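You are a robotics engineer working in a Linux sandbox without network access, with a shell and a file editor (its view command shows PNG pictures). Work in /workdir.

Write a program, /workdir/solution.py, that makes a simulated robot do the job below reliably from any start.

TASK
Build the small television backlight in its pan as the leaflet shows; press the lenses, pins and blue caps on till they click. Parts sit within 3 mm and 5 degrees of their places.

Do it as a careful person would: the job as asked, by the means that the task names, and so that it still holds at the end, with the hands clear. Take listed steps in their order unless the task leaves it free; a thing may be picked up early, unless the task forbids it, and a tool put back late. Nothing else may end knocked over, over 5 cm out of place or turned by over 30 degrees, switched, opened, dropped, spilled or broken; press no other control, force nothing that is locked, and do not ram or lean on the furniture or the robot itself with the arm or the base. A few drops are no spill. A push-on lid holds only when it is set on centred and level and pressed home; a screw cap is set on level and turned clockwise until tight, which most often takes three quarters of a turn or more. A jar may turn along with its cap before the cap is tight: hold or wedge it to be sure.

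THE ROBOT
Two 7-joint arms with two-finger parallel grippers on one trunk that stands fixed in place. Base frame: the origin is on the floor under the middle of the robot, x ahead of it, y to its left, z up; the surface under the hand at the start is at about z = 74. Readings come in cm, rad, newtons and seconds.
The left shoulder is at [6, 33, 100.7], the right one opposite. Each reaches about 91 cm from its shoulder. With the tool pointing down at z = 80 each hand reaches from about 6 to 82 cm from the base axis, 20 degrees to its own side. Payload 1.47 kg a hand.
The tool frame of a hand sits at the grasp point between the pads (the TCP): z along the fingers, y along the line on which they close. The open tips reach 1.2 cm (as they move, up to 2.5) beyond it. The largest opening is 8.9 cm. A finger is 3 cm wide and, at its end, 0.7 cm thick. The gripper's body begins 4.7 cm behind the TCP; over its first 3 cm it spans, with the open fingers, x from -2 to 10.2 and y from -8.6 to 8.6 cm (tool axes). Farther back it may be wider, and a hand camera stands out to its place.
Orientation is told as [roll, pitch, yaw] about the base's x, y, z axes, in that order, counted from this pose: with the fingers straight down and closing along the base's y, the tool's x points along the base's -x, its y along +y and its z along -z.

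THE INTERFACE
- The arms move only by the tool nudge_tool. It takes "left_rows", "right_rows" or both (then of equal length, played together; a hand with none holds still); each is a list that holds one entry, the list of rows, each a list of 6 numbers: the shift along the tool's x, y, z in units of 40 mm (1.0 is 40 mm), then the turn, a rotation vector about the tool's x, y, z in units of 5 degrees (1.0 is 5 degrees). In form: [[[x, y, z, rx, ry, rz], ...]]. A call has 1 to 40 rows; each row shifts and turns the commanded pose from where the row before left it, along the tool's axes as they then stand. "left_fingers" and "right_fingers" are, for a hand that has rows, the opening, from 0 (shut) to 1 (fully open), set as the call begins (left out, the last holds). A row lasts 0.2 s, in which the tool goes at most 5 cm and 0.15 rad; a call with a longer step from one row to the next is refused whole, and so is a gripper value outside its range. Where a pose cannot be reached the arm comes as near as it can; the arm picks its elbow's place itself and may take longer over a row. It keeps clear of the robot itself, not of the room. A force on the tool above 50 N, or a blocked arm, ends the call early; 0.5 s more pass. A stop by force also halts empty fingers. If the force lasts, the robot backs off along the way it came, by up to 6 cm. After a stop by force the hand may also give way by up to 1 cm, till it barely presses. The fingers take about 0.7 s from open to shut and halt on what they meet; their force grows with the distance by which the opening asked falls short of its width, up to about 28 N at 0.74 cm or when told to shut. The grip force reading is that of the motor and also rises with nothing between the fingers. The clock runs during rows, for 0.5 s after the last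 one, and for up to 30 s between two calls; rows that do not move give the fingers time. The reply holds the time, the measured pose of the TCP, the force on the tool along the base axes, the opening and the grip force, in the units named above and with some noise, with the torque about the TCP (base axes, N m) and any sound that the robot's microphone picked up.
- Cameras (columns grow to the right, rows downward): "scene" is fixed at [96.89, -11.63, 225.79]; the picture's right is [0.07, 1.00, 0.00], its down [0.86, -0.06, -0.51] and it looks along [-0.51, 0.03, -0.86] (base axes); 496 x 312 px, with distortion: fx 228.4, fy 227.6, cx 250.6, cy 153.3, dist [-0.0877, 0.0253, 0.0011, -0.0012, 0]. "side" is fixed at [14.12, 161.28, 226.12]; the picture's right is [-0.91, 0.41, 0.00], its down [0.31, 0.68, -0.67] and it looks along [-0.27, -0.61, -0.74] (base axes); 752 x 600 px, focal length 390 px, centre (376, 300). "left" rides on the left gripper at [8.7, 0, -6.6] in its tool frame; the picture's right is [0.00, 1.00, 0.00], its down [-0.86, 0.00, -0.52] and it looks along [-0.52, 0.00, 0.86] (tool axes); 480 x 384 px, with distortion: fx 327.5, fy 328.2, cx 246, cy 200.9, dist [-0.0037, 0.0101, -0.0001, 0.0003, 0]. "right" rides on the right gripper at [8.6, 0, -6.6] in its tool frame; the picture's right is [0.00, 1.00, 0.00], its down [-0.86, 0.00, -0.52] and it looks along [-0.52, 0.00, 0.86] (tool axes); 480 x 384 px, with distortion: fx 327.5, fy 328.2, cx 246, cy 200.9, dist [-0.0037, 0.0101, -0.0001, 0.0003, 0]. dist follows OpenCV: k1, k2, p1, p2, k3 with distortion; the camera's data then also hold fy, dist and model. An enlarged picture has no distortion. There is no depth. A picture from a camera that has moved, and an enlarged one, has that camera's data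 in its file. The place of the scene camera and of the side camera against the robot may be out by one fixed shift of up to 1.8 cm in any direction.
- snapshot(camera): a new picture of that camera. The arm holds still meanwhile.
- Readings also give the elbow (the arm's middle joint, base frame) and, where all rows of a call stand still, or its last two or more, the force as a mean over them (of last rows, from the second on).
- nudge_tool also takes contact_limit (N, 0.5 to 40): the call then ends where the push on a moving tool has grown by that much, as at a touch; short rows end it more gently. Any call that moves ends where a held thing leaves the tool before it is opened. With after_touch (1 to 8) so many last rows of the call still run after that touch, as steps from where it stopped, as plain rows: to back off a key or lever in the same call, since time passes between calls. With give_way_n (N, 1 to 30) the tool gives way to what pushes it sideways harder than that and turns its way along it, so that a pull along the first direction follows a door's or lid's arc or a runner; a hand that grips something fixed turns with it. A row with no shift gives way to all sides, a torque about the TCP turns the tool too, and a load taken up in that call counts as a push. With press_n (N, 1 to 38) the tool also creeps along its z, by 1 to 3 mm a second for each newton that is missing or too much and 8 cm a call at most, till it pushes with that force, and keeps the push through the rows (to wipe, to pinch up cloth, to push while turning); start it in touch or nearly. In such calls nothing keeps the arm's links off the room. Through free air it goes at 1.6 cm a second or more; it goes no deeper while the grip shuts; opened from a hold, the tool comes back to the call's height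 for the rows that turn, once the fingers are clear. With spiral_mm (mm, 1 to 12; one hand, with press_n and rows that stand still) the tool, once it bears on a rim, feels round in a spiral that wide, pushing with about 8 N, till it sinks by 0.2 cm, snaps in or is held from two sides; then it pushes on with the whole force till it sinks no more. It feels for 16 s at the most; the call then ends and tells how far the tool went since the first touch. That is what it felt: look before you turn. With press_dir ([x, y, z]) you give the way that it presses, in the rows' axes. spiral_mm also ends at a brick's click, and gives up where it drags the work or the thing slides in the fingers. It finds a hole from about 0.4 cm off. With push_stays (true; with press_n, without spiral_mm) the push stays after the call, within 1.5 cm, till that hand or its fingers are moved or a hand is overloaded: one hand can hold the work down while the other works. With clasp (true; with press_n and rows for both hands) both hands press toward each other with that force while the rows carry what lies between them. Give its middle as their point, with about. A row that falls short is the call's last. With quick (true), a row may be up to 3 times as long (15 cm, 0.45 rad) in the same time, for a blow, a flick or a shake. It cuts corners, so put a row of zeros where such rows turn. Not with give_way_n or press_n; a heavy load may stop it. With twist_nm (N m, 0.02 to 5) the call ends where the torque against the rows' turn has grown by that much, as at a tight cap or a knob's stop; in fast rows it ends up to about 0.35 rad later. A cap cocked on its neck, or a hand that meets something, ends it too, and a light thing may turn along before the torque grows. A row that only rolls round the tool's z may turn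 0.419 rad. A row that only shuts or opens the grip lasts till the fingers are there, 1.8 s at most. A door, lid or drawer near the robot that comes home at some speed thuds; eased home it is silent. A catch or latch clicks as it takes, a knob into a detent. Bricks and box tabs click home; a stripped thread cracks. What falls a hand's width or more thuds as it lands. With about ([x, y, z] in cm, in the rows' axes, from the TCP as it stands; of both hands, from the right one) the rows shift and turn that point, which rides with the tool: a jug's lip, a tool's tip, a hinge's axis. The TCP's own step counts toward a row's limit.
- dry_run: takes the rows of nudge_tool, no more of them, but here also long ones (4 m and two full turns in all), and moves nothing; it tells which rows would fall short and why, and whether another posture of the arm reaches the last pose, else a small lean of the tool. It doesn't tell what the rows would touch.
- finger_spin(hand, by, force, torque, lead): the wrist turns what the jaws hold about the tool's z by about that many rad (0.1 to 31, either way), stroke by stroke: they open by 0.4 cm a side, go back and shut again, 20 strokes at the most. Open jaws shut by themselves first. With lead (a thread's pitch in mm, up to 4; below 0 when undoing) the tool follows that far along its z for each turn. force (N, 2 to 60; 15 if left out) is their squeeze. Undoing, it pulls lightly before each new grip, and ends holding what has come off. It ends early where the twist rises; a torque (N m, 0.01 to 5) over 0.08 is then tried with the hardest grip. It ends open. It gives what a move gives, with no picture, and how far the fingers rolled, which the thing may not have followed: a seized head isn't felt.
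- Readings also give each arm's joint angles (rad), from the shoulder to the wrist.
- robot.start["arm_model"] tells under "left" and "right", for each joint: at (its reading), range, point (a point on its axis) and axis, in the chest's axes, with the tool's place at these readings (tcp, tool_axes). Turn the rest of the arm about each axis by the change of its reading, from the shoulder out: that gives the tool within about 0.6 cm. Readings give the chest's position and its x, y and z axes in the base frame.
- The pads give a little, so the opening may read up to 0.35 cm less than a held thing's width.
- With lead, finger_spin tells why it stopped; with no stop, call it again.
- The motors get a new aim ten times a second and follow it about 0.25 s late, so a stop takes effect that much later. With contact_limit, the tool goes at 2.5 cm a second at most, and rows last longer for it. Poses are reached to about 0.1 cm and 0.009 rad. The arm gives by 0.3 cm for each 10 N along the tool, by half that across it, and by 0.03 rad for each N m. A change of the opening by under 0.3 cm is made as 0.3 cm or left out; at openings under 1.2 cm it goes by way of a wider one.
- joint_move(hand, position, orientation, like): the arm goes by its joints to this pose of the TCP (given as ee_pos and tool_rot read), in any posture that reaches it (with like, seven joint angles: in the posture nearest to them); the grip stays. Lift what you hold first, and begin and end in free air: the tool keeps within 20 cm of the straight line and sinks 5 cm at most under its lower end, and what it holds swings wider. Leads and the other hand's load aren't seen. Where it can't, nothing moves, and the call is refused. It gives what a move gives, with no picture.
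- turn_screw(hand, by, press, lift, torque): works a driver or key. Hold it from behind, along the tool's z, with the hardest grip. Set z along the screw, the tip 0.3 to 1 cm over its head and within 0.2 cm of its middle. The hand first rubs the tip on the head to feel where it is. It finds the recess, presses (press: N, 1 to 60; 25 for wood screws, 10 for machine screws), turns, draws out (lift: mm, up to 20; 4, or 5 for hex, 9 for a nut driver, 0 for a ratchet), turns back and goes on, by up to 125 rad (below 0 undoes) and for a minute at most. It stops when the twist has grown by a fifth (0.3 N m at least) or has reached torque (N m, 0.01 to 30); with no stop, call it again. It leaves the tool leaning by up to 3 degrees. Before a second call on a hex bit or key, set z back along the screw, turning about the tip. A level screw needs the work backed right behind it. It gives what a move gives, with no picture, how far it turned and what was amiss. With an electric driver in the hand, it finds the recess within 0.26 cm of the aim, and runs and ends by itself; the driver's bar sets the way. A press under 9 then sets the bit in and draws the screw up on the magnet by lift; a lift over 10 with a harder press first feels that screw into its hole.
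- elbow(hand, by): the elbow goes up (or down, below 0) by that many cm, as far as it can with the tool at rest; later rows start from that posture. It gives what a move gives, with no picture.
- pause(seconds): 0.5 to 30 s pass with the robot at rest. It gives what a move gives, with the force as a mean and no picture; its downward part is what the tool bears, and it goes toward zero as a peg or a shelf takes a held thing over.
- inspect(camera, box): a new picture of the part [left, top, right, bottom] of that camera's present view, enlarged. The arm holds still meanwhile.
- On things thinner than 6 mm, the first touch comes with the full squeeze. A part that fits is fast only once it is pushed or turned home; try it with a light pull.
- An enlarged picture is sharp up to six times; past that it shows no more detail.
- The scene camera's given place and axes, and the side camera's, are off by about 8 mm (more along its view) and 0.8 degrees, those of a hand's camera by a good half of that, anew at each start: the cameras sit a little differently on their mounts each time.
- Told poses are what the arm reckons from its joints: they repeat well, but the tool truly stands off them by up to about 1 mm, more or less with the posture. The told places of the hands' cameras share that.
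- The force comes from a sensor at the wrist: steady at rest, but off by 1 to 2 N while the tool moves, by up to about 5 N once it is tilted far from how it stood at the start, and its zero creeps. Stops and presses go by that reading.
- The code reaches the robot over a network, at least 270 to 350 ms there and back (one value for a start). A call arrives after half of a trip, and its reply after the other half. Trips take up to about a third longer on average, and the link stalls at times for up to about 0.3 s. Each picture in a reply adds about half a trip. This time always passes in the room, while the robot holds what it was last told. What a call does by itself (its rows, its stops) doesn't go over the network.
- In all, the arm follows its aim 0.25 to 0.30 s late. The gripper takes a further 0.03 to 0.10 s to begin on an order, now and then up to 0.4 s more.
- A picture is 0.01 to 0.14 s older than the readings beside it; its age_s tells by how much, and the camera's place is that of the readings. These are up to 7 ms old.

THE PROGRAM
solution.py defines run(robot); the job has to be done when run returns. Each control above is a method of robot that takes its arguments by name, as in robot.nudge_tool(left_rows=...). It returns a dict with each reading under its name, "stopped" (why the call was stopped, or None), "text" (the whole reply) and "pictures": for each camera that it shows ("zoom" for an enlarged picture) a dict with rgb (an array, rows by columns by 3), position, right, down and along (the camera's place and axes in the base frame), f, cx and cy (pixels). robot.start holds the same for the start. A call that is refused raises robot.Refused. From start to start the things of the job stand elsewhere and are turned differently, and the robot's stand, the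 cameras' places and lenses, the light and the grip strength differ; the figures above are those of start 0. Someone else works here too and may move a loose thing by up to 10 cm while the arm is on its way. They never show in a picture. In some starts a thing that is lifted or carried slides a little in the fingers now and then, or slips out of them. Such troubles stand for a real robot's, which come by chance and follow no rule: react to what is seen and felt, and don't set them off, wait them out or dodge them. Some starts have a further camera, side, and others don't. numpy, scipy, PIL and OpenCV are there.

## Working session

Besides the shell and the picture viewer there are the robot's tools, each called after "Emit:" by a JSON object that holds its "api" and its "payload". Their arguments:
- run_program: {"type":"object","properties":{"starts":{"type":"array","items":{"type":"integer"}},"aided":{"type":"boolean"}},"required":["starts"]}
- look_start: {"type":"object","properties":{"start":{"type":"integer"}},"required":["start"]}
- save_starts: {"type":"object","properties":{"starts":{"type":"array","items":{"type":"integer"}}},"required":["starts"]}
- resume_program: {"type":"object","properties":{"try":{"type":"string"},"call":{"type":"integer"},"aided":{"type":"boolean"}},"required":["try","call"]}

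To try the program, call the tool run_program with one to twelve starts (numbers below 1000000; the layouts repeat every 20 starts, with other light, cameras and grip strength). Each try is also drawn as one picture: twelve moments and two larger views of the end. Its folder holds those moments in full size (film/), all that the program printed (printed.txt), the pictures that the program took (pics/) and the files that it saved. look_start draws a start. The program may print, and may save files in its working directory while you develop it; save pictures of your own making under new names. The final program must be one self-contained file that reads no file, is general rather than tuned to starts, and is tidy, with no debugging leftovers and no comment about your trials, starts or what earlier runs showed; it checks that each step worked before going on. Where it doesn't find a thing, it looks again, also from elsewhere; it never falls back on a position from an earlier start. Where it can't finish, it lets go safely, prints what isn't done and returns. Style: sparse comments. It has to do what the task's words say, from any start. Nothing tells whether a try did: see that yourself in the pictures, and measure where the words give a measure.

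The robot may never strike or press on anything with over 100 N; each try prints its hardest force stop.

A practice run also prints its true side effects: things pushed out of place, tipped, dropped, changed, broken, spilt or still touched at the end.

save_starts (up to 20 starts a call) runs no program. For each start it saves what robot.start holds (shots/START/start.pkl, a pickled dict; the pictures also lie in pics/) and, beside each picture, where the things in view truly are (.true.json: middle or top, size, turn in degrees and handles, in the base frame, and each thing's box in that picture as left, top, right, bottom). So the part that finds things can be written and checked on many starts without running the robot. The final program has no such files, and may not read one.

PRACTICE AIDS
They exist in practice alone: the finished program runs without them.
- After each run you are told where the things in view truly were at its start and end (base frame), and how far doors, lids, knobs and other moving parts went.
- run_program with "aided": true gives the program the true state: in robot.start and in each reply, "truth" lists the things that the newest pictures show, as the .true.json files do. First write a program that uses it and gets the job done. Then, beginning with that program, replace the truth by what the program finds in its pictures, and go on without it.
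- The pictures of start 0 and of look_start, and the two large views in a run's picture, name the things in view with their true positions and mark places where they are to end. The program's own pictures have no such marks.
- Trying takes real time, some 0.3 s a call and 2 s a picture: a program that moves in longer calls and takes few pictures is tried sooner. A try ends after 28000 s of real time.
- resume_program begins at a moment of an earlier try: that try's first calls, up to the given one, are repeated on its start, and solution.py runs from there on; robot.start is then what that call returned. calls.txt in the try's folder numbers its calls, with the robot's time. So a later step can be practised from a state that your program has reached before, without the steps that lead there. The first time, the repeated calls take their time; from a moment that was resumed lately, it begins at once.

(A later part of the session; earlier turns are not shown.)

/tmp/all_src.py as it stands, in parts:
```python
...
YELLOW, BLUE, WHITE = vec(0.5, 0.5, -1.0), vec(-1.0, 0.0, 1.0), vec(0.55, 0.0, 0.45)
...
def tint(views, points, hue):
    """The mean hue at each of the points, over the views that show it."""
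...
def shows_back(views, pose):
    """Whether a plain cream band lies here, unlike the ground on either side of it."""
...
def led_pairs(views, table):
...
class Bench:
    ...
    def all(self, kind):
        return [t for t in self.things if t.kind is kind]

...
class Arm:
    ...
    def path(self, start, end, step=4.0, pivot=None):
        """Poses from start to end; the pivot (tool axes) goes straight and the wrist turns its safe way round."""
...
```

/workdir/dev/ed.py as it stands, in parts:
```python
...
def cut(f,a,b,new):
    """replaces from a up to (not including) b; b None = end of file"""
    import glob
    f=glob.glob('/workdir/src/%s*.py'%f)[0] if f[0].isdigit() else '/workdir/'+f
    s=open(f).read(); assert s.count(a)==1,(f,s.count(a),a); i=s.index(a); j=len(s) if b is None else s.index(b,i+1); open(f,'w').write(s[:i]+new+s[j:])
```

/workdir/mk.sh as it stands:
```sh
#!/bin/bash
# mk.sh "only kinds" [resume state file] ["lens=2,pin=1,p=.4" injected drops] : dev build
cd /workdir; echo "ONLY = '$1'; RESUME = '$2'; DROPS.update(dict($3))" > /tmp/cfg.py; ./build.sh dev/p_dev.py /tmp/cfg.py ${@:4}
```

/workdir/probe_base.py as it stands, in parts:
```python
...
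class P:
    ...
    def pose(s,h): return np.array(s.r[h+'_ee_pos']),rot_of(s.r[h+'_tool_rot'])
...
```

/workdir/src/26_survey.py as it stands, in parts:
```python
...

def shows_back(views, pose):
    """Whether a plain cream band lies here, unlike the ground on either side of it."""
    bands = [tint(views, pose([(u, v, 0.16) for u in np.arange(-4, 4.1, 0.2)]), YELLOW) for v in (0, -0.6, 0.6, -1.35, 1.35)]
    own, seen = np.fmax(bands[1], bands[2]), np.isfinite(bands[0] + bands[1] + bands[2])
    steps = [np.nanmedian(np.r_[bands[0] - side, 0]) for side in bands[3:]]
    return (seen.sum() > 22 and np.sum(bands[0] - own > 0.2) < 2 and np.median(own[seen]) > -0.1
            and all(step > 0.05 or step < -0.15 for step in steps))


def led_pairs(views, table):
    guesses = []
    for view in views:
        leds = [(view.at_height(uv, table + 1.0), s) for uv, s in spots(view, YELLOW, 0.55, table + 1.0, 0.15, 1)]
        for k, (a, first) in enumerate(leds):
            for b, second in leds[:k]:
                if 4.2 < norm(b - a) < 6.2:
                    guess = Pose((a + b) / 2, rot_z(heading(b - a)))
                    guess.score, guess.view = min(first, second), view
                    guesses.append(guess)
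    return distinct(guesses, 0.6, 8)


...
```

```bash
cd /workdir && cat src/44_job.py; cat dev/p_dev.py
```

```text
HOVER = 3.5
STEPS = (STRIP, LENS, REFLECTOR, PIN, DIFFUSER, FRAME, CAP)
TIME_LIMIT = 3000.0


class Job(Crew):
    def free_seats(self, kind):
        taken = [t.seat.p for t in self.bench.all(kind) if t.seat is not None]
        return [seat for seat in SEATS[kind][0] if all(norm(flat(seat.p - p)) > 1 for p in taken)]

    def plan(self, thing, seats, present=None, heights=None):
        return plan_pick(self.arms, heights or self.bench.heights(thing), thing, self.bench.pan.pose, seats, present)

    def install(self, kind):
        """Fits all the parts of a kind; returns whether they are in."""
        bench = self.bench
        for _ in range(8 + 5 * COUNTS[kind]):
            if not self.free_seats(kind) or max(arm.reply["time"] for arm in self.arms) > TIME_LIMIT:
                break
            if not bench.loose(kind) and not self.search(kind):
                break
            thing = min(bench.loose(kind), key=lambda t: t.tries - 0.5 * t.pose.p[2] + 0.002 * norm(t.pose.p - bench.pan.pose.p))
            if thing.cramped:
                self.attempt(self.make_room, thing)
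            self.attempt(self.fit_part, thing)
            self.checkpoint()  # DEV
        return not self.free_seats(kind)

    def attempt(self, step, thing):
        """Does a step with the thing; after a setback the hands are emptied and a lost part is looked for."""
        try:
            if thing in self.bench.things:
                step(thing)
        except (Setback, self.robot.Refused) as setback:
            print(f"{thing.kind.name}: {setback}")
            thing.tries += 1
            thing.cramped = isinstance(setback, Cramped)
            if isinstance(setback, Lost):
                self.bench.forget(setback.thing)
                self.search(setback.thing.kind, setback.thing.middle)
            elif self.busy and self.busy.load:
                self.attempt(self.put_back, self.busy.load)

    def fit_part(self, thing):
        """Takes the thing and fits it, or sets it down where it can be taken better."""
        kind, bench = thing.kind, self.bench
        arm = self.pick(thing, self.free_seats(kind))
        self.feel(arm)
        for again in range(4 * (arm.grasp.use != "turn")):
            choice = plan_seat(arm, bench.heights(thing), bench.pan.pose, kind, arm.hold, arm.width, self.free_seats(kind))
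            if not choice:
                break
            target = self.sight(arm, *choice[1:])
            if self.push_home(arm, target):
                return self.leave(arm, choice[1] @ lying(0, 0, 0, choice[2]))
            if again and kind in (LENS, CAP) and arm.at(arm.hold.p)[2] < target.p[2] + 0.45:
                return self.tamp(arm, target, choice[1])
            arm.rise(2.0, 0.5)
            self.feel(arm)
            if kind is FRAME:
                self.find_pan(arm)
        self.set_down(arm)

    def move_aside(self, thing, spared=()):
        arm = self.pick(thing, [])
        self.feel(arm)
        self.set_down(arm, spared)

    def make_room(self, thing):
        """Drags the thing out of its corner, or else moves away a loose part that is in the way."""
        bench, seats = self.bench, self.free_seats(thing.kind)
        thing.cramped = False
        if self.plan(thing, seats):
            return
        drag = (thing.kind is STRIP or thing.kind.round) and plan_drag(self.arms, bench, thing, seats)
        if not drag or drag[0] > 40:
            for other in self.neighbours(thing):
                if self.plan(thing, seats, heights=bench.heights(thing, other)) and self.plan(other, []):
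                    return self.move_aside(other, [thing])
        if drag:
            self.drag(thing, *drag[1:])

    def neighbours(self, thing):
        """The loose parts near the thing on which it doesn't rest, the nearest first."""
        bench, under = self.bench, thing.pose(thing.kind.underside)
        apart = lambda other: np.linalg.norm(other.pose(other.kind.underside) - thing.middle, axis=1).min()
        near = [t for kind in (STRIP, LENS, PIN, CAP, FRAME, REFLECTOR) for t in bench.loose(kind) if t is not thing and apart(t) < 8]
        rises = {t: Heights(bench.level, [t]).at(under) for t in near}
        bears = lambda t: np.mean((rises[t] > bench.table) & (np.abs(rises[t] - under[:, 2]) < 0.3)) > 0.02
        return sorted([t for t in near if not bears(t)], key=apart)

    def drag(self, thing, steps, arm, tool, width):
        print("   drag", thing.kind.name, arm.side, tool.p, attitude(tool.R), steps[-1](thing.middle), round(steps[-1].yaw))  # DEV
        self.travel(arm, tool.shifted(HOVER * UP), width)
        arm.lower(HOVER - 0.8, 0.5, 4.0) or arm.lower(1.4, 0.09, 2.0)
        arm.press(4.0, 4)
        arm.press(4.0, 1, [step @ arm.goal for step in steps])
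        arm.rise(HOVER, 0.7)
        thing.pose = steps[int(0.93 * len(steps))] @ thing.pose

    def clear_rim(self):
        """Moves the caps that the diffuser and the frame would put out of reach."""
        bench = self.bench
        while bench.missing(CAP) > 0 and self.search(CAP):
            pass
        for _ in range(3):
            for cap in bench.loose(CAP):
                later = Heights(bench.ground, [t for t in bench.things if t is not cap and t.kind not in (DIFFUSER, FRAME)] + self.covers())
                beyond = np.abs(bench.pan.pose.inv()(cap.middle)[:2]) - (11.3, 7.3)
                if beyond.max() < 2.5 or not self.plan(cap, [], heights=later):
                    self.attempt(self.move_aside, cap)

    def covers(self):
        return [Thing(kind, self.bench.pan.pose @ SEATS[kind][0][0]) for kind in (DIFFUSER, FRAME)]

    def examine(self, arm, thing, hover, width):
        """Looks at the thing on the way to the hover pose and from it."""
        kind, poses = thing.kind, [hover]
        if not thing.views and (kind.round or kind is STRIP):
            aside = unit(flat(hover.R[:, 1])) * np.sign(hover.R[:, 1] @ (arm.shoulder - hover.p))
            back = 0.12 * max(attitude(hover.R)[1] - 20, 0) * unit(flat(hover.R[:, 0]))
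            poses.insert(0, hover.shifted(5.5 * aside + 2 * UP - back))
        heights = self.bench.heights()
        for pose in poses:
            self.travel(arm, pose.shifted(max(0.0, 0.8 - arm.clearance(heights, pose, width, width)) * UP), width)
            thing.views = thing.views[-2:] + [arm.picture(thing.pose(kind.hull), 1.3)]
        found = remeasure(thing, self.bench.heights(thing), 0.1 * (self.bench.failures(kind, thing.middle) == 1))
        if found is None:
            raise Lost(thing, "it isn't where it was seen")
        thing.pose, thing.measured = found, True

    def approach(self, thing, seats):
        """Looks closely at the thing till it is clear how to take it; returns the arm and the grasp."""
        plan, thing.views = self.plan(thing, seats), []
        for _ in range(4):
            if plan:
                arm, tool, width = plan[1], thing.pose @ plan[2].pose, plan[2].wide
            else:
                arm, width = self.nearest(thing.middle), 4.0
                tool = by_corner(thing.middle + 2 * UP, aim(arm.bearing(thing.middle), 42), 42, width)
            self.examine(arm, thing, tool.shifted(HOVER * UP), width)
            plan = self.plan(thing, seats, (arm, tool))
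            if not plan:
                raise Cramped("there is no room for the fingers")
            step = tool.inv() @ thing.pose @ plan[2].pose
            if plan[1] is arm and norm(step.p) < 3.2 and norm(rotvec_of(step.R)) < 0.45:
                break
        print("   pick", thing.kind.name, plan[1].side, plan[2].use, round(plan[0], 1), (thing.pose @ plan[2].pose).p.round(1), attitude((thing.pose @ plan[2].pose).R).round())  # DEV
        return plan[1:]

    def pick(self, thing, seats):
        """Takes the thing; returns the arm that has it."""
        arm, grasp = self.approach(thing, seats)
        tool, tips = thing.pose @ grasp.pose, vec(0, 0, 2.5)
        thing.missed.append(tool)
        self.travel(arm, tool.shifted(HOVER * UP), grasp.wide)
        short = lambda: arm.at(tips)[2] - tool(tips)[2]
        touched = arm.lower(HOVER - 0.7, 0.5, 4.0)
        if not touched:
            arm.settle(tool.shifted(0.7 * UP), tips[None], 0.12)
            touched = arm.lower(short() + 0.15 * grasp.thin, 0.09, 2.0)
            if not touched and short() > 0.06:
                touched = arm.lower(short(), 0.06, 2.0)
            if grasp.thin and touched:
                arm.play([arm.goal.shifted(0.25 * arm.down)])
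            elif grasp.thin:
                arm.rise(0.15)
        if short() < grasp.give + 0.25:
            if touched:
                arm.grip(grasp.width - 0.1)
            arm.grip(0)
        print("      short %.2f %s width %.2f" % (short(), touched, arm.width), arm.force)  # DEV
        if abs(arm.width - grasp.width) > 0.45 + 0.5 * (grasp.use == "shift") * (arm.width > grasp.width) or arm.asked:
            arm.grip(max(grasp.wide, arm.width + 0.4))
            arm.rise(HOVER)
            if thing.pose.score < 0.62 and thing.kind.round and len(thing.missed) > 1:
                thing.measured = False
                raise Lost(thing, "the fingers don't find it")
            raise Setback("the fingers didn't close on it")
        arm.take(thing, grasp)
        if thing.kind is STRIP:
            self.draw_out(arm)
        arm.rise(2.0, 0.5)
        return arm

    def draw_out(self, arm):
        """Draws the gripped strip out from under whatever lies on it."""
        heights = self.bench.heights(arm.load)
        gap = lambda shift: arm.clearance(heights, arm.at.shifted(shift), arm.width, arm.width)
        for way in ways_out(heights, arm.load)[1]:
            if min(gap(way / 2), gap(way)) > min(gap(0), 0) - 0.1:
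                print("      draw out", way)  # DEV
                return arm.move(arm.goal.shifted(0.3 * UP), arm.goal.shifted(way + 0.3 * UP), step=0.4, contact_limit=10.0)

    def feel(self, arm, points=()):
        """Looks at how the load sits in the fingers; returns the view, which also shows the points."""
        arm.check_load()
        kind = arm.load.kind
        view = arm.picture(np.vstack([(arm.at @ arm.hold)(kind.hull), *points]), 0.9)
        arm.hold = measure_hold(view, kind, arm.hold)
        return view

    def sight(self, arm, seat, yaw):
        """Looks at the held part beside its seat; returns the pose in which it is to end."""
        kind, bench = arm.load.kind, self.bench
        for second in (False, True):
            target = bench.pan.pose @ seat @ lying(0, 0, 0, yaw)
            self.travel(arm, lookout(arm, target))
            close = self.feel(arm, [target(kind.hull)])
            view = arm.picture() if kind.round or kind is STRIP else close
            for v in (view, close):
                shroud(v, kind, arm.at @ arm.hold)
            pan = measure_pan([view], bench, 0.0 if kind is FRAME else 1.0)
            print("      pan %.2f" % pan.score, pan.p - bench.pan.pose.p, round(pan.yaw - bench.pan.pose.yaw, 2), round(angle(pan.axis, UP), 2))  # DEV
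            near = norm(pan.p - bench.pan.pose.p) < 0.4
            if pan.score > (0.4 if second else 0.6 if near else 0.7):
                bench.move_pan(pan)
                break
            if not second:
                self.find_pan(arm)
        target = measure_seat(close, bench, kind, bench.pan.pose @ seat) @ lying(0, 0, 0, yaw)
        bench.move_pan(lying(*bench.pan.pose.p[:2], bench.table, bench.pan.pose.yaw))
        now = arm.goal.R @ arm.hold.R
        return Pose(target.p, upright(now[:, 2]).T @ now if kind.round else rot_z(target.yaw))

    def find_pan(self, arm):
        bench = self.bench
        built = Kind(PAN.name, landmarks(bench), [PAN.hull], RIM)
        views = []
        for distance, aside in ((28, 0), (34, 7)):
            self.cross(arm, arm.facing(bench.pan.pose.p + aside * EY, 0, 28, distance, -8))
            views.append(arm.picture())
            if arm.load:
                shroud(views[-1], arm.load.kind, arm.at @ arm.hold)
        others = [t.pose.p for t in bench.things if t.kind in (BOARD, REST, BLOCK)]
        for pose in find_large(views, built, bench.table, others):
            print("      pan found %.2f" % pose.score, pose.p - bench.pan.pose.p, pose.yaw)  # DEV
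            if pose.score > 0.62 and norm(pose.p - bench.pan.pose.p) < 12:
                bench.move_pan(lying(*pose.p[:2], bench.table, bench.pan.pose.yaw + wrap(pose.yaw - bench.pan.pose.yaw, 180)))

    def push_home(self, arm, target):
        """Lowers the held part onto its seat; returns whether it got there."""
        kind = arm.load.kind
        entry, drop = SEATS[kind][1:3]
        above = target.shifted((entry + 0.3) * UP) @ arm.hold.inv()
        arm.move(above.shifted(1.0 * UP), above, step=1.0)
        arm.settle(above, arm.hold(kind.hull), 0.06 if kind.round else 0.09)
        arm.check_load()
        print("      aim", attitude(above.R).round(), arm.at(arm.hold.p) - above(arm.hold.p), np.degrees(rotvec_of(arm.at.R @ above.R.T)))  # DEV
        height = lambda: arm.at(arm.hold.p)[2] - target.p[2]
        arm.clicked = False
        if kind.round:
            arm.lower(height() + 0.2, 0.1, 3.0)
            print("      down", round(height(), 2))  # DEV
            for astray in (height() > {LENS: 0.45, PIN: 0.38, CAP: 0.75}[kind], True):
                if not arm.clicked:
                    if astray:
                        arm.circle(0.22)
                        print("      circled", round(height(), 2))  # DEV
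                    arm.click()
                    print("      press", arm.clicked, arm.at(arm.hold.p) - target.p)  # DEV
            return arm.clicked
        if kind is not REFLECTOR:
            arm.lower(0.85, 0.04, 5.0, 0.1)
            print("      sway", round(height(), 2), arm.force)  # DEV
        arm.lower(height() + 0.2, 0.12, 4.0)
        print("      down", round(height(), 2), arm.force)  # DEV
        if kind is STRIP and height() > drop + 0.2:
            arm.circle(0.22)
            arm.lower(height() + 0.2, 0.12, 4.0)
            print("      circled", round(height(), 2), arm.force)  # DEV
        return height() < drop + 0.2

    def tamp(self, arm, target, seat):
        """Lets go of a part that is on its seat, and presses it home from above with the shut fingertips."""
        thing = arm.load
        arm.release(SEATS[thing.kind][3])
        arm.rise(HOVER, 0.7)
        thing.pose = target
        az, tilt, _ = attitude(arm.goal.R)
        tool = by_corner(target.p + rot_z(az) @ vec(-0.15, 0, thing.kind.hull[:, 2].max()), aim(az, max(tilt, 8)), 8, 0.0)
        arm.move(tool.shifted(2.0 * UP), step=1.0, width=0)
        arm.move(tool.shifted(0.9 * UP), step=0.5)
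        arm.settle(tool.shifted(0.9 * UP), vec(0, 0, 2.5)[None], 0.1)
        arm.lower(1.2, 0.1, 3.0)
        arm.click()
        print("      tamp", arm.clicked, arm.at.p - tool.p)  # DEV
        arm.rise(HOVER, 0.7)
        if not arm.clicked:
            raise Setback("it doesn't click")
        thing.seat = seat

    def leave(self, arm, seat):
        """Lets the part go and checks that it sits in its seat."""
        thing, kind, bench = arm.load, arm.load.kind, self.bench
        arm.release(SEATS[kind][3])
        arm.rise(HOVER)
        thing.pose = bench.pan.pose @ seat
        if not kind.round:
            if kind is not STRIP:
                self.cross(arm, arm.facing(thing.pose.p, 0, 28, 26, -3))
            view = arm.picture(thing.pose(kind.hull), 3.5)
            found = fit([view], kind.shape, thing.pose, (0.3, 0.3, 0.1, 1, 1, 1.5), (0.8, 0.4, 0.2, 0.1))
            shroud(view, kind, found)
            pan = measure_pan([view], bench)
            pan = pan if pan.score > 0.6 and kind in (STRIP, REFLECTOR) else bench.pan.pose
            misses = (pan.inv() @ found)(kind.hull[::2]) - seat(kind.hull[::2])
            print("      seated %.2f pan %.2f" % (found.score, getattr(pan, "score", 0)), misses.round(2).tolist())  # DEV
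            if found.score < 0.4:
                raise Lost(thing, "it isn't in its place")
            if np.abs(misses[:, :2]).max() > 0.45:
                thing.pose = found
                raise Setback("it doesn't sit right")
            if kind in (DIFFUSER, FRAME):
                bench.move_pan(lying(*found.p[:2], bench.table, found.yaw - seat.yaw))
        thing.seat = seat

    def set_down(self, arm, spared=()):
        bench = self.bench
        tool = plan_rest(arm, self.nearest(bench.pan.pose.p), bench, [*spared, *self.covers()])
        print("   set down", tool.p, attitude(tool.R), angle((tool @ arm.hold).axis, UP))  # DEV
        self.travel(arm, tool.shifted(2.0 * UP))
        arm.load.missed = []
        self.let_go(arm, 2.0)

    def put_back(self, thing):
        arm = self.busy
        back = self.cross(arm, arm.origin.shifted(2.0 * UP), margin=3.0)
        self.let_go(arm, 2.0 if back else arm.at.p[2] - self.bench.table)

    def let_go(self, arm, depth):
        """Lowers the load till it rests, and leaves it there."""
        arm.lower(depth - 0.5, 0.4, 4.0) or arm.lower(1.0, 0.06, 1.5)
        arm.load.pose = arm.at @ arm.hold
        arm.release(1.0)
        arm.rise(HOVER, 0.7)

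    def build(self):
        """Does the steps in their order; returns the kinds that are not all in."""
        self.survey()
        for k, kind in enumerate(STEPS):
            if kind is DIFFUSER:
                self.clear_rim()
            if not self.bench.all(PAN) or not self.install(kind):
                return STEPS[k:]
        return ()


def run(robot):
    job = Job(robot)
    undone = job.build()
    job.park()
    print("Not done: " + ", ".join(kind.name for kind in undone) if undone else "The backlight is built.")
import pickle, os, time, traceback
np.set_printoptions(precision=2, suppress=True, linewidth=200)
PATIENCE, MINUTES = 9, 60
KINDS = {k.name: k for k in list(COUNTS) + [BLOCK]}


class Proxy:
    def __init__(self, robot):
        self._r, self.n, self.start, self.Refused, self.k, self.cams = robot, 0, robot.start, robot.Refused, 0, []

    def __getattr__(self, name):
        def call(**kw):
            self.n += 1
            self.t0 = self.__dict__.get("t0", time.time())
            if time.time() - self.t0 > 60 * MINUTES or self.n > self.__dict__.get("n0", 0) + 1400:
                raise SystemError("dev time cap")
            r = getattr(self._r, name)(**kw)
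            if name in ("snapshot", "inspect"):
                self.k += 1
                self.truth = r.get("truth")
                print(f"         (pic {self.k} call {self.n})")
            else:
                more = [l for l in r["text"].splitlines() if not l.startswith(("left_", "right_", "chest ", "time:", "stops so far")) and "joints allow" not in l and "changed by as much" not in l and l.strip()]
                if more:
                    print(f"         ({name} {self.n}: {more})"[:400])
            return r
        return call


P2 = lambda p: None if p is None else (p.p, p.R)
Q2 = lambda t: None if t is None else Pose(*t)


def checkpoint(self):
    b = self.bench
    if any(a.load for a in self.arms):
        return
    state = dict(n=self.robot.n, things=[(t.kind.name, P2(t.pose), P2(t.seat), t.tries, [P2(m) for m in t.missed]) for t in b.things],
                 maps=(b.table, b.bare, b.covered, b.ground.astype(np.float16)), busy=self.busy and self.busy.side, start=self.start0,
                 arms=[(P2(a.fix), P2(a.goal), P2(a.at), a.width, a.asked, a.joints) for a in self.arms])
    import gzip
    pickle.dump(state, gzip.open(f"state_{self.robot.n}.pkl", "wb", 1))
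    self.idle = getattr(self, "idle", 0) + 1 if getattr(self, "done", -1) == sum(t.seat is not None for t in b.things) else 0
    self.done = sum(t.seat is not None for t in b.things)
    if self.idle >= PATIENCE:
        raise SystemError("dev abort")
    print(f"## checkpoint {self.robot.n} t {max(a.reply.get('time', 0) for a in self.arms):.0f} done {self.done}")


Job.checkpoint = checkpoint
_picture = Arm.picture


def picture(self, *a, **k):
    v = _picture(self, *a, **k)
    v.k = self.robot.k
    self.robot.cams.append((self.robot.k, self.side, P2(v.pose), P2(v.tool), v.f, v.c, v.dist, self.width))
    pickle.dump(self.robot.cams, open("cams.pkl", "wb"))
    return v


Arm.picture = picture
_remeasure, MEASURED, JOB = remeasure, [], []
NAMES = dict(lens="round lens", pin="support pin", cap="blue push cap", strip="strip")


def true_near(kind, p):
    truth = [t for t in JOB[0].robot.__dict__.get("truth") or [] if NAMES.get(kind.name, kind.name) in t["name"] and "centre" in t]
    t = min(truth, key=lambda t: norm(np.array(t["centre"]) - p), default=None)
    return t and (t["centre"], t.get("tilt"), t.get("yaw"))


def remeasure(thing, heights, *more):
    found, t = _remeasure(thing, heights, *more), true_near(thing.kind, thing.middle)
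    MEASURED.append((thing.kind.name, [v.k for v in thing.views], P2(thing.pose), P2(found), t,
                     [(o.kind.name, P2(o.pose)) for o in JOB[0].bench.things if o is not thing]))
    pickle.dump(MEASURED, open("measured.pkl", "wb"))
    if t and (found is None or norm(found(thing.kind.middle) - t[0]) > 0.25 or abs(angle(found.axis, UP) - t[1]) > 12):
        print("      TRUE", t)
    return found


_search = Crew.search


def search(self, kind, about=None):
    ok = _search(self, kind, about)
    if ok and self.robot.__dict__.get("truth"):
        t = self.bench.all(kind)[-1]
        true = true_near(kind, t.middle)
        if not true or norm(t.middle - true[0]) > 0.7:
            print("      TRUE?", true, about is not None and true_near(kind, about))
    return ok


Crew.search = search
_play, DROPS = Arm.play, {}


def play(self, poses, width=None, rest=0, **options):
    poses = list(poses)
    rng = DROPS.setdefault("rng", np.random.default_rng(int(1e4 * abs(self.shoulder.sum() + self.mount.p.sum())) + self.robot.n))
    if self.load and len(poses) > 5 and not options and DROPS.get(self.load.kind.name, 0) > 0 and rng.random() < DROPS.get("p", 0.4):
        DROPS[self.load.kind.name] -= 1
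        _play(self, poses[:rng.integers(len(poses) // 2, len(poses) + 1)])
        print("   DEV DROP at", self.at(self.hold.p))
        _play(self, [], width=self.width + 1.2, rest=3)
        _play(self, [], width=0, rest=3)
        self.dropped = True
        return False
    return _play(self, poses, width, rest, **options)


Arm.play = play


def restore(robot, path):
    import gzip
    s = pickle.load(gzip.open(path, "rb"))
    robot.start, robot.n, robot.n0 = s["start"], s["n"], s["n"]
    job = Job(robot)
    b = job.bench
    b.table, b.bare, b.covered, ground = s["maps"]
    b.level[:] = b.table
    b.ground = np.where(ground > b.table + 0.2, ground, b.table).astype(np.float32)
    for name, pose, seat, tries, missed in s["things"]:
        t = Thing(KINDS[name], Q2(pose))
        t.seat, t.tries, t.missed = Q2(seat), tries, [Q2(m) for m in missed]
        b.things.append(t)
    for a, (fix, goal, at, a.width, a.asked, a.joints) in zip(job.arms, s["arms"]):
        a.fix, a.goal, a.at, a.calibrated = Q2(fix), Q2(goal), Q2(at), True
        if a.side == s["busy"]:
            job.busy = a
    job.start0 = s["start"]
    return job


def run(robot):
    robot = Proxy(robot)
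    if RESUME:
        job = restore(robot, RESUME)
        JOB.append(job)
    else:
        job = Job(robot)
        JOB.append(job)
        job.start0 = {k: v for k, v in robot.start.items() if k != "truth"}
        job.start0["pictures"] = {k: robot.start["pictures"][k] for k in ("left", "right")}
        job.survey()
        print([(t.kind.name, t.pose.p.round(1).tolist()) for t in job.bench.things if t.kind in (STRIP, PIN, CAP)], {k.name: job.bench.missing(k) for k in COUNTS if job.bench.missing(k)})
        job.checkpoint()
    try:
        for kind in STEPS:
            if kind.name in ONLY or not ONLY:
                if kind is DIFFUSER and job.free_seats(kind):
                    job.clear_rim()
                if not job.install(kind):
                    break
        job.park()
    except SystemError as e:
        print(e)
    except Exception:
        print(traceback.format_exc())
    print("\n" * 3 + " " * 2600 + "END", {k.name: len(job.free_seats(k)) for k in STEPS if job.free_seats(k)})
```

```bash
cd /workdir && cat dev/t_back.py dev/st.py dev/ed.py dev/t_lens.py dev/t_pan.py; cat short.sh; cat dev/stats.py
```

```text
from st import *; from rv import load
G=remeasure.__globals__
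for run,ks in [('025_start83',[34,35,36]),('025_start89',[32,33,34]),('025_start89',[71,72,73]),('025_start83',[84,85,86]),('025_start96',[33,34,35]),('025_start83',list(range(37,47))),('025_start89',list(range(35,45))),('025_start82',[49,50,51])]:
    V=load(run); t0=time.time(); f=find_overturned_strips([V[k] for k in ks],74.0)
    print(run,ks[0],[(p.p.round(1),round(angle(p.axis,UP)),round(p.yaw),round(p.score,2)) for p in f],'%.0fs'%(time.time()-t0))
    for p in f:
        q=overturned(p); near=showing([V[k] for k in ks],STRIP,q,3)
        print('     ',p.p.round(1),*[np.array([np.nanmedian(tint(near,q([(u,v,.16) for u in np.arange(-4,4.1,.2)]),h)) for v in (0,-1.35,1.35)]).round(2) for h in (YELLOW,WHITE)])
from shapefit import *
import gzip,glob,time
class R: pass
def job_at(run,n=None):
    d=glob.glob(f'/workdir/runs/{run}*')[0]
    f=d+f'/state_{n}.pkl' if n else max(glob.glob(d+'/state_*.pkl'),key=lambda f:int(f.split('_')[-1][:-4]))
    s=pickle.load(gzip.open(f)); r=R(); r.start=s['start']; J=Job(r); b=J.bench
    K={k.name:k for k in list(COUNTS)+[BLOCK]}
    b.table,b.bare,b.covered,g=s['maps']; b.level[:]=b.table; b.ground=np.where(g>b.table+.2,g,b.table).astype(np.float32)
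    for name,pose,seat,tries,missed in s['things']:
        t=Thing(K[name],Pose(*pose)); t.seat=seat and Pose(*seat); b.things.append(t)
    return J
def desc(t,P):
    if not P: return 'NONE'
    c,arm,gr=P; at=attitude((t.pose@gr.pose).R)
    return f'{arm.side[0]} {c:.1f} {gr.use} az{at[0]:.0f} t{at[1]:.0f} r{at[2]:.0f} w{gr.wide:.1f}'
def sub(f,a,b):
    import glob
    f=glob.glob('/workdir/src/%s*.py'%f)[0] if f[0].isdigit() else '/workdir/'+f
    s=open(f).read(); assert s.count(a)==1,(f,s.count(a),a); open(f,'w').write(s.replace(a,b))
def cut(f,a,b,new):
    """replaces from a up to (not including) b; b None = end of file"""
    import glob
    f=glob.glob('/workdir/src/%s*.py'%f)[0] if f[0].isdigit() else '/workdir/'+f
    s=open(f).read(); assert s.count(a)==1,(f,s.count(a),a); i=s.index(a); j=len(s) if b is None else s.index(b,i+1); open(f,'w').write(s[:i]+new+s[j:])
from lensdata import *
import time
G=remeasure.__globals__
KINDS={k.name:k for k in list(COUNTS)+[BLOCK]}
def heights_of(s):
    b=Bench(74.0); return Heights(b.level,[Thing(KINDS[n],Pose(*p)) for n,p in s['others']])
if __name__=='__main__':
  kind=sys.argv[2] if len(sys.argv)>2 else 'lens'
  S=samples(sys.argv[1],kind); S=[s for s in S if not(s['t'][1]==0 and 75.7<s['t'][0][2]<75.9 and kind=='lens')]+[s for s in S if s['t'][1]==0 and 75.7<s['t'][0][2]<75.9 and kind=='lens'][::6]
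  G['print']=lambda *a,**k:None
  for s in S:
    th=Thing(KINDS[kind],s['p0']); th.views=[s['V'][k] for k in s['ks']]; t0=time.time()
    f=remeasure(th,heights_of(s))
    if f is None: print(s['run'][-2:],s['ks'],s['t'],'NONE'); continue
    e=f(th.kind.middle)-s['t'][0]; a=round(angle(f.axis,UP)); tr=[Trace(v,v.pose.inv()@f,exposed(th.kind,f.R).shape,.12) for v in th.views]
    print(s['run'][-2:],s['ks'],s['t'][0][2],s['t'][1],'->',a,e.round(2),'sup %.2f ov %.2f'%(support(tr)[0],overlap(th.views,th.kind,f)),'BAD'*(abs(a-s['t'][1])>12 or norm(e)>.4),'%.0fs'%(time.time()-t0))
from st import *
lean=int(sys.argv[1]); step=float(sys.argv[2]); drag=len(sys.argv)>3
J=job_at('025_start88',286); B=J.bench; pan=B.pan.pose
B.things=[t for t in B.things if t.kind is not LENS]
for s in SEATS[LENS][0]:
    t=Thing(LENS,pan@s); t.seat=s; B.things.append(t)
H=B.heights(); rng=np.random.default_rng(0); t0=time.time(); n=ok=0
for v in np.arange(-5.1,5.11,10.2/round(10.2/step)):
    row=''
    for u in np.arange(-9.1,0.1,step):
        rot=rot_z(rng.uniform(0,360))@rot_y(lean); P=resting(LENS,rot,pan((u,v,0)),B.table+FLOOR); pts=P(LENS.solid[::5]*vec(.95,.95,1))
        if (H.at(pts)>np.maximum(pts[:,2],B.table+FLOOR)+.06).any(): row+=' .'; continue
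        t=Thing(LENS,P); p=J.plan(t,[],heights=H); n+=1
        if not p and drag:
            B.things.append(t); d=plan_drag(J.arms,B,t,[]); B.things.remove(t); row+=' d' if d and d[0]<40 else ' ?' if d else ' X'; ok+=bool(d and d[0]<40); continue
        ok+=bool(p); row+=' %d'%min(9,p[0]/2) if p else ' X'
    print(row,flush=True)
print(lean,ok,n,time.time()-t0, pan.p, pan.yaw)
#!/bin/bash
W=${W:-150} ./show.sh $1 | grep -v -E '^ *(aim|sway|down|pan |seat |press|level)|hold firm|^ *$|heard: snap|^#[0-9]* pan|untangle' | sed -e 's/array(//g; s/np.float64//g; s/## checkpoint/##/'
import sys,glob,re,collections
for d in sorted(sum([glob.glob(f'/workdir/runs/{a}*') for a in sys.argv[1:]],[])):
    t=open(d+'/printed.txt').read(); out=collections.OrderedDict(); k=None
    for l in t.splitlines():
        m=re.match(r'\s+pick (\S+) (\S+) (\S+)',l)
        if m: k=m.group(1); out.setdefault(k,[]).append(m.group(3)[0] if m.group(3)!='fit' else '')
        elif k:
            for key,c in (('      aim','a'),('   set down','D'),('slipped','S'),("didn't close",'X'),("sit right",'R'),("isn't in its place",'P'),('pan found','F')):
                if key in l: out[k][-1]+=c
            if l.startswith('      press '): out[k][-1]+='' if 'True' in l else 'n'
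    ts=re.findall(r'checkpoint \d+ t (\d+)',t)
    print(d.split('/')[-1],' '.join(f"{k[:3]}[{' '.join(v)}]" for k,v in out.items()),'lost',t.count("isn't where"),'room',t.count('no room'),'drag',t.count('   drag'),'t',ts[-1:] ,t[t.rfind('END'):].strip()[:60])
```

```bash
cd /workdir; ls runs/025_start83 | head -30
```

```text
calls.txt
cams.pkl
film
film.png
measured.pkl
pics
printed.txt
solution.py
state_107.pkl
state_184.pkl
state_222.pkl
state_23.pkl
state_255.pkl
state_265.pkl
state_280.pkl
state_293.pkl
state_306.pkl
state_316.pkl
state_326.pkl
state_336.pkl
state_346.pkl
state_49.pkl
state_75.pkl
state_99.pkl
```

```bash
cd /workdir && python3 - <<'E'
import sys; sys.path.insert(0,'dev')
from ed import *
cut('26','def shows_back(','def led_pairs(','''def shows_back(views, pose):
    """Whether a plain cream band lies here, unlike the ground on either side of it."""
    rows = [pose([(u, v, 0.16) for u in np.arange(-4, 4.1, 0.2)]) for v in (0, -0.6, 0.6, -1.35, 1.35)]
    bands = [tint(views, points, YELLOW) for points in rows]
    own, seen = np.fmax(bands[1], bands[2]), np.isfinite(bands[0] + bands[1] + bands[2])
    if seen.sum() < 23 or np.sum(bands[0] - own > 0.2) > 1 or not -0.1 < np.median(own[seen]) < 0.3:
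        return False
    steps = [np.nanmedian(np.r_[bands[0] - side, 0]) for side in bands[3:]]
    return np.nanmedian(tint(views, rows[0], WHITE)) > 4.9 and all(step > 0.05 or step < -0.15 for step in steps)


''')
E
./mk.sh "" && cd dev && head -20 shapefit.py && time python3 t_back.py
```

```text
2374 lines
import sys; sys.path.insert(0,'/workdir/dev')
from data import *; from draw import *
globals().update(src())
np.set_printoptions(precision=3,suppress=True,linewidth=190)
def shapefit(groups, make, p0, sp, reaches=(0.3,0.15,0.08,0.08), verbose=True):
    """groups: list of dict(views, pose, pspread, fspread); make(p)->rows (same count for all p). Joint Gauss-Newton."""
    p=np.array(p0,float); sp=np.array(sp,float); n=len(p)
    for g in groups: g.setdefault('x',np.zeros(12))
    for reach in reaches:
        H=np.diag(1/np.maximum(sp,1e-6)**2); b=-H@(p-p0); back=[]
        rows=make(p); dP=[(make(p+1e-4*np.eye(n)[j])[:,:3]-rows[:,:3])/1e-4 for j in range(n)]
        for g in groups:
            sg=np.maximum(np.r_[g['ps'],g['fs']],1e-6)
            rel=lambda v,x:(v.told@g.get('fix',Pose()).stepped(x[6:])).inv()@g['pose'].stepped(x[:6])
            Js=[];rs=[];ws=[]
            for v in g['views']:
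                sh=Shape(np.c_[rows]); R=rel(v,g['x'])
                idx=np.flatnonzero(np.sum((R.inv().p-rows[:,:3])*rows[:,7:],1)>=0)
                q=R(rows[idx,:3]); idx=idx[v.holds(v.pixels(q),2)&(q[:,2]>2)]
                t=Trace(v,R,sh,reach)
025_start83 34 [(array([ 69.1, -12.9,  76. ]), 166, 173, np.float64(0.73))] 5s
      [ 69.1 -12.9  76. ] [0.17 0.08 0.07] [5.37 5.12 5.31]
025_start89 32 [(array([ 69.3, -19.3,  74.7]), 178, 178, np.float64(0.67))] 4s
      [ 69.3 -19.3  74.7] [0.13 0.01 0.01] [5.13 5.2  5.18]
025_start89 71 [(array([67. ,  0. , 74.4]), 176, 4, np.float64(0.86)), (array([ 68.8, -18.8,  75.1]), 149, 177, np.float64(0.6))] 4s
      [67.   0.  74.4] [ 0.1  -0.01 -0.21] [5.4  5.11 4.89]
      [ 68.8 -18.8  75.1] [0.12 0.   0.01] [5.28 5.34 4.98]
025_start83 84 [] 4s
025_start96 33 [] 4s
025_start83 37 [(array([ 69.1, -12.9,  76.4]), 166, 173, np.float64(0.79))] 5s
      [ 69.1 -12.9  76.4] [0.16 0.08 0.07] [5.32 4.86 4.97]
025_start89 35 [(array([ 69.4, -19.2,  74.5]), 179, 178, np.float64(0.68)), (array([ 55.4, -37.1,  75.5]), 170, 44, np.float64(0.56))] 5s
      [ 69.4 -19.2  74.5] [0.11 0.   0.  ] [5.18 5.26 5.24]
      [ 55.4 -37.1  75.5] [-0.02 -0.11 -0.22] [5.52 5.31 5.07]
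025_start82 49 [] 4s
real	0m34.960s
user	0m34.081s
sys	0m0.708s
```

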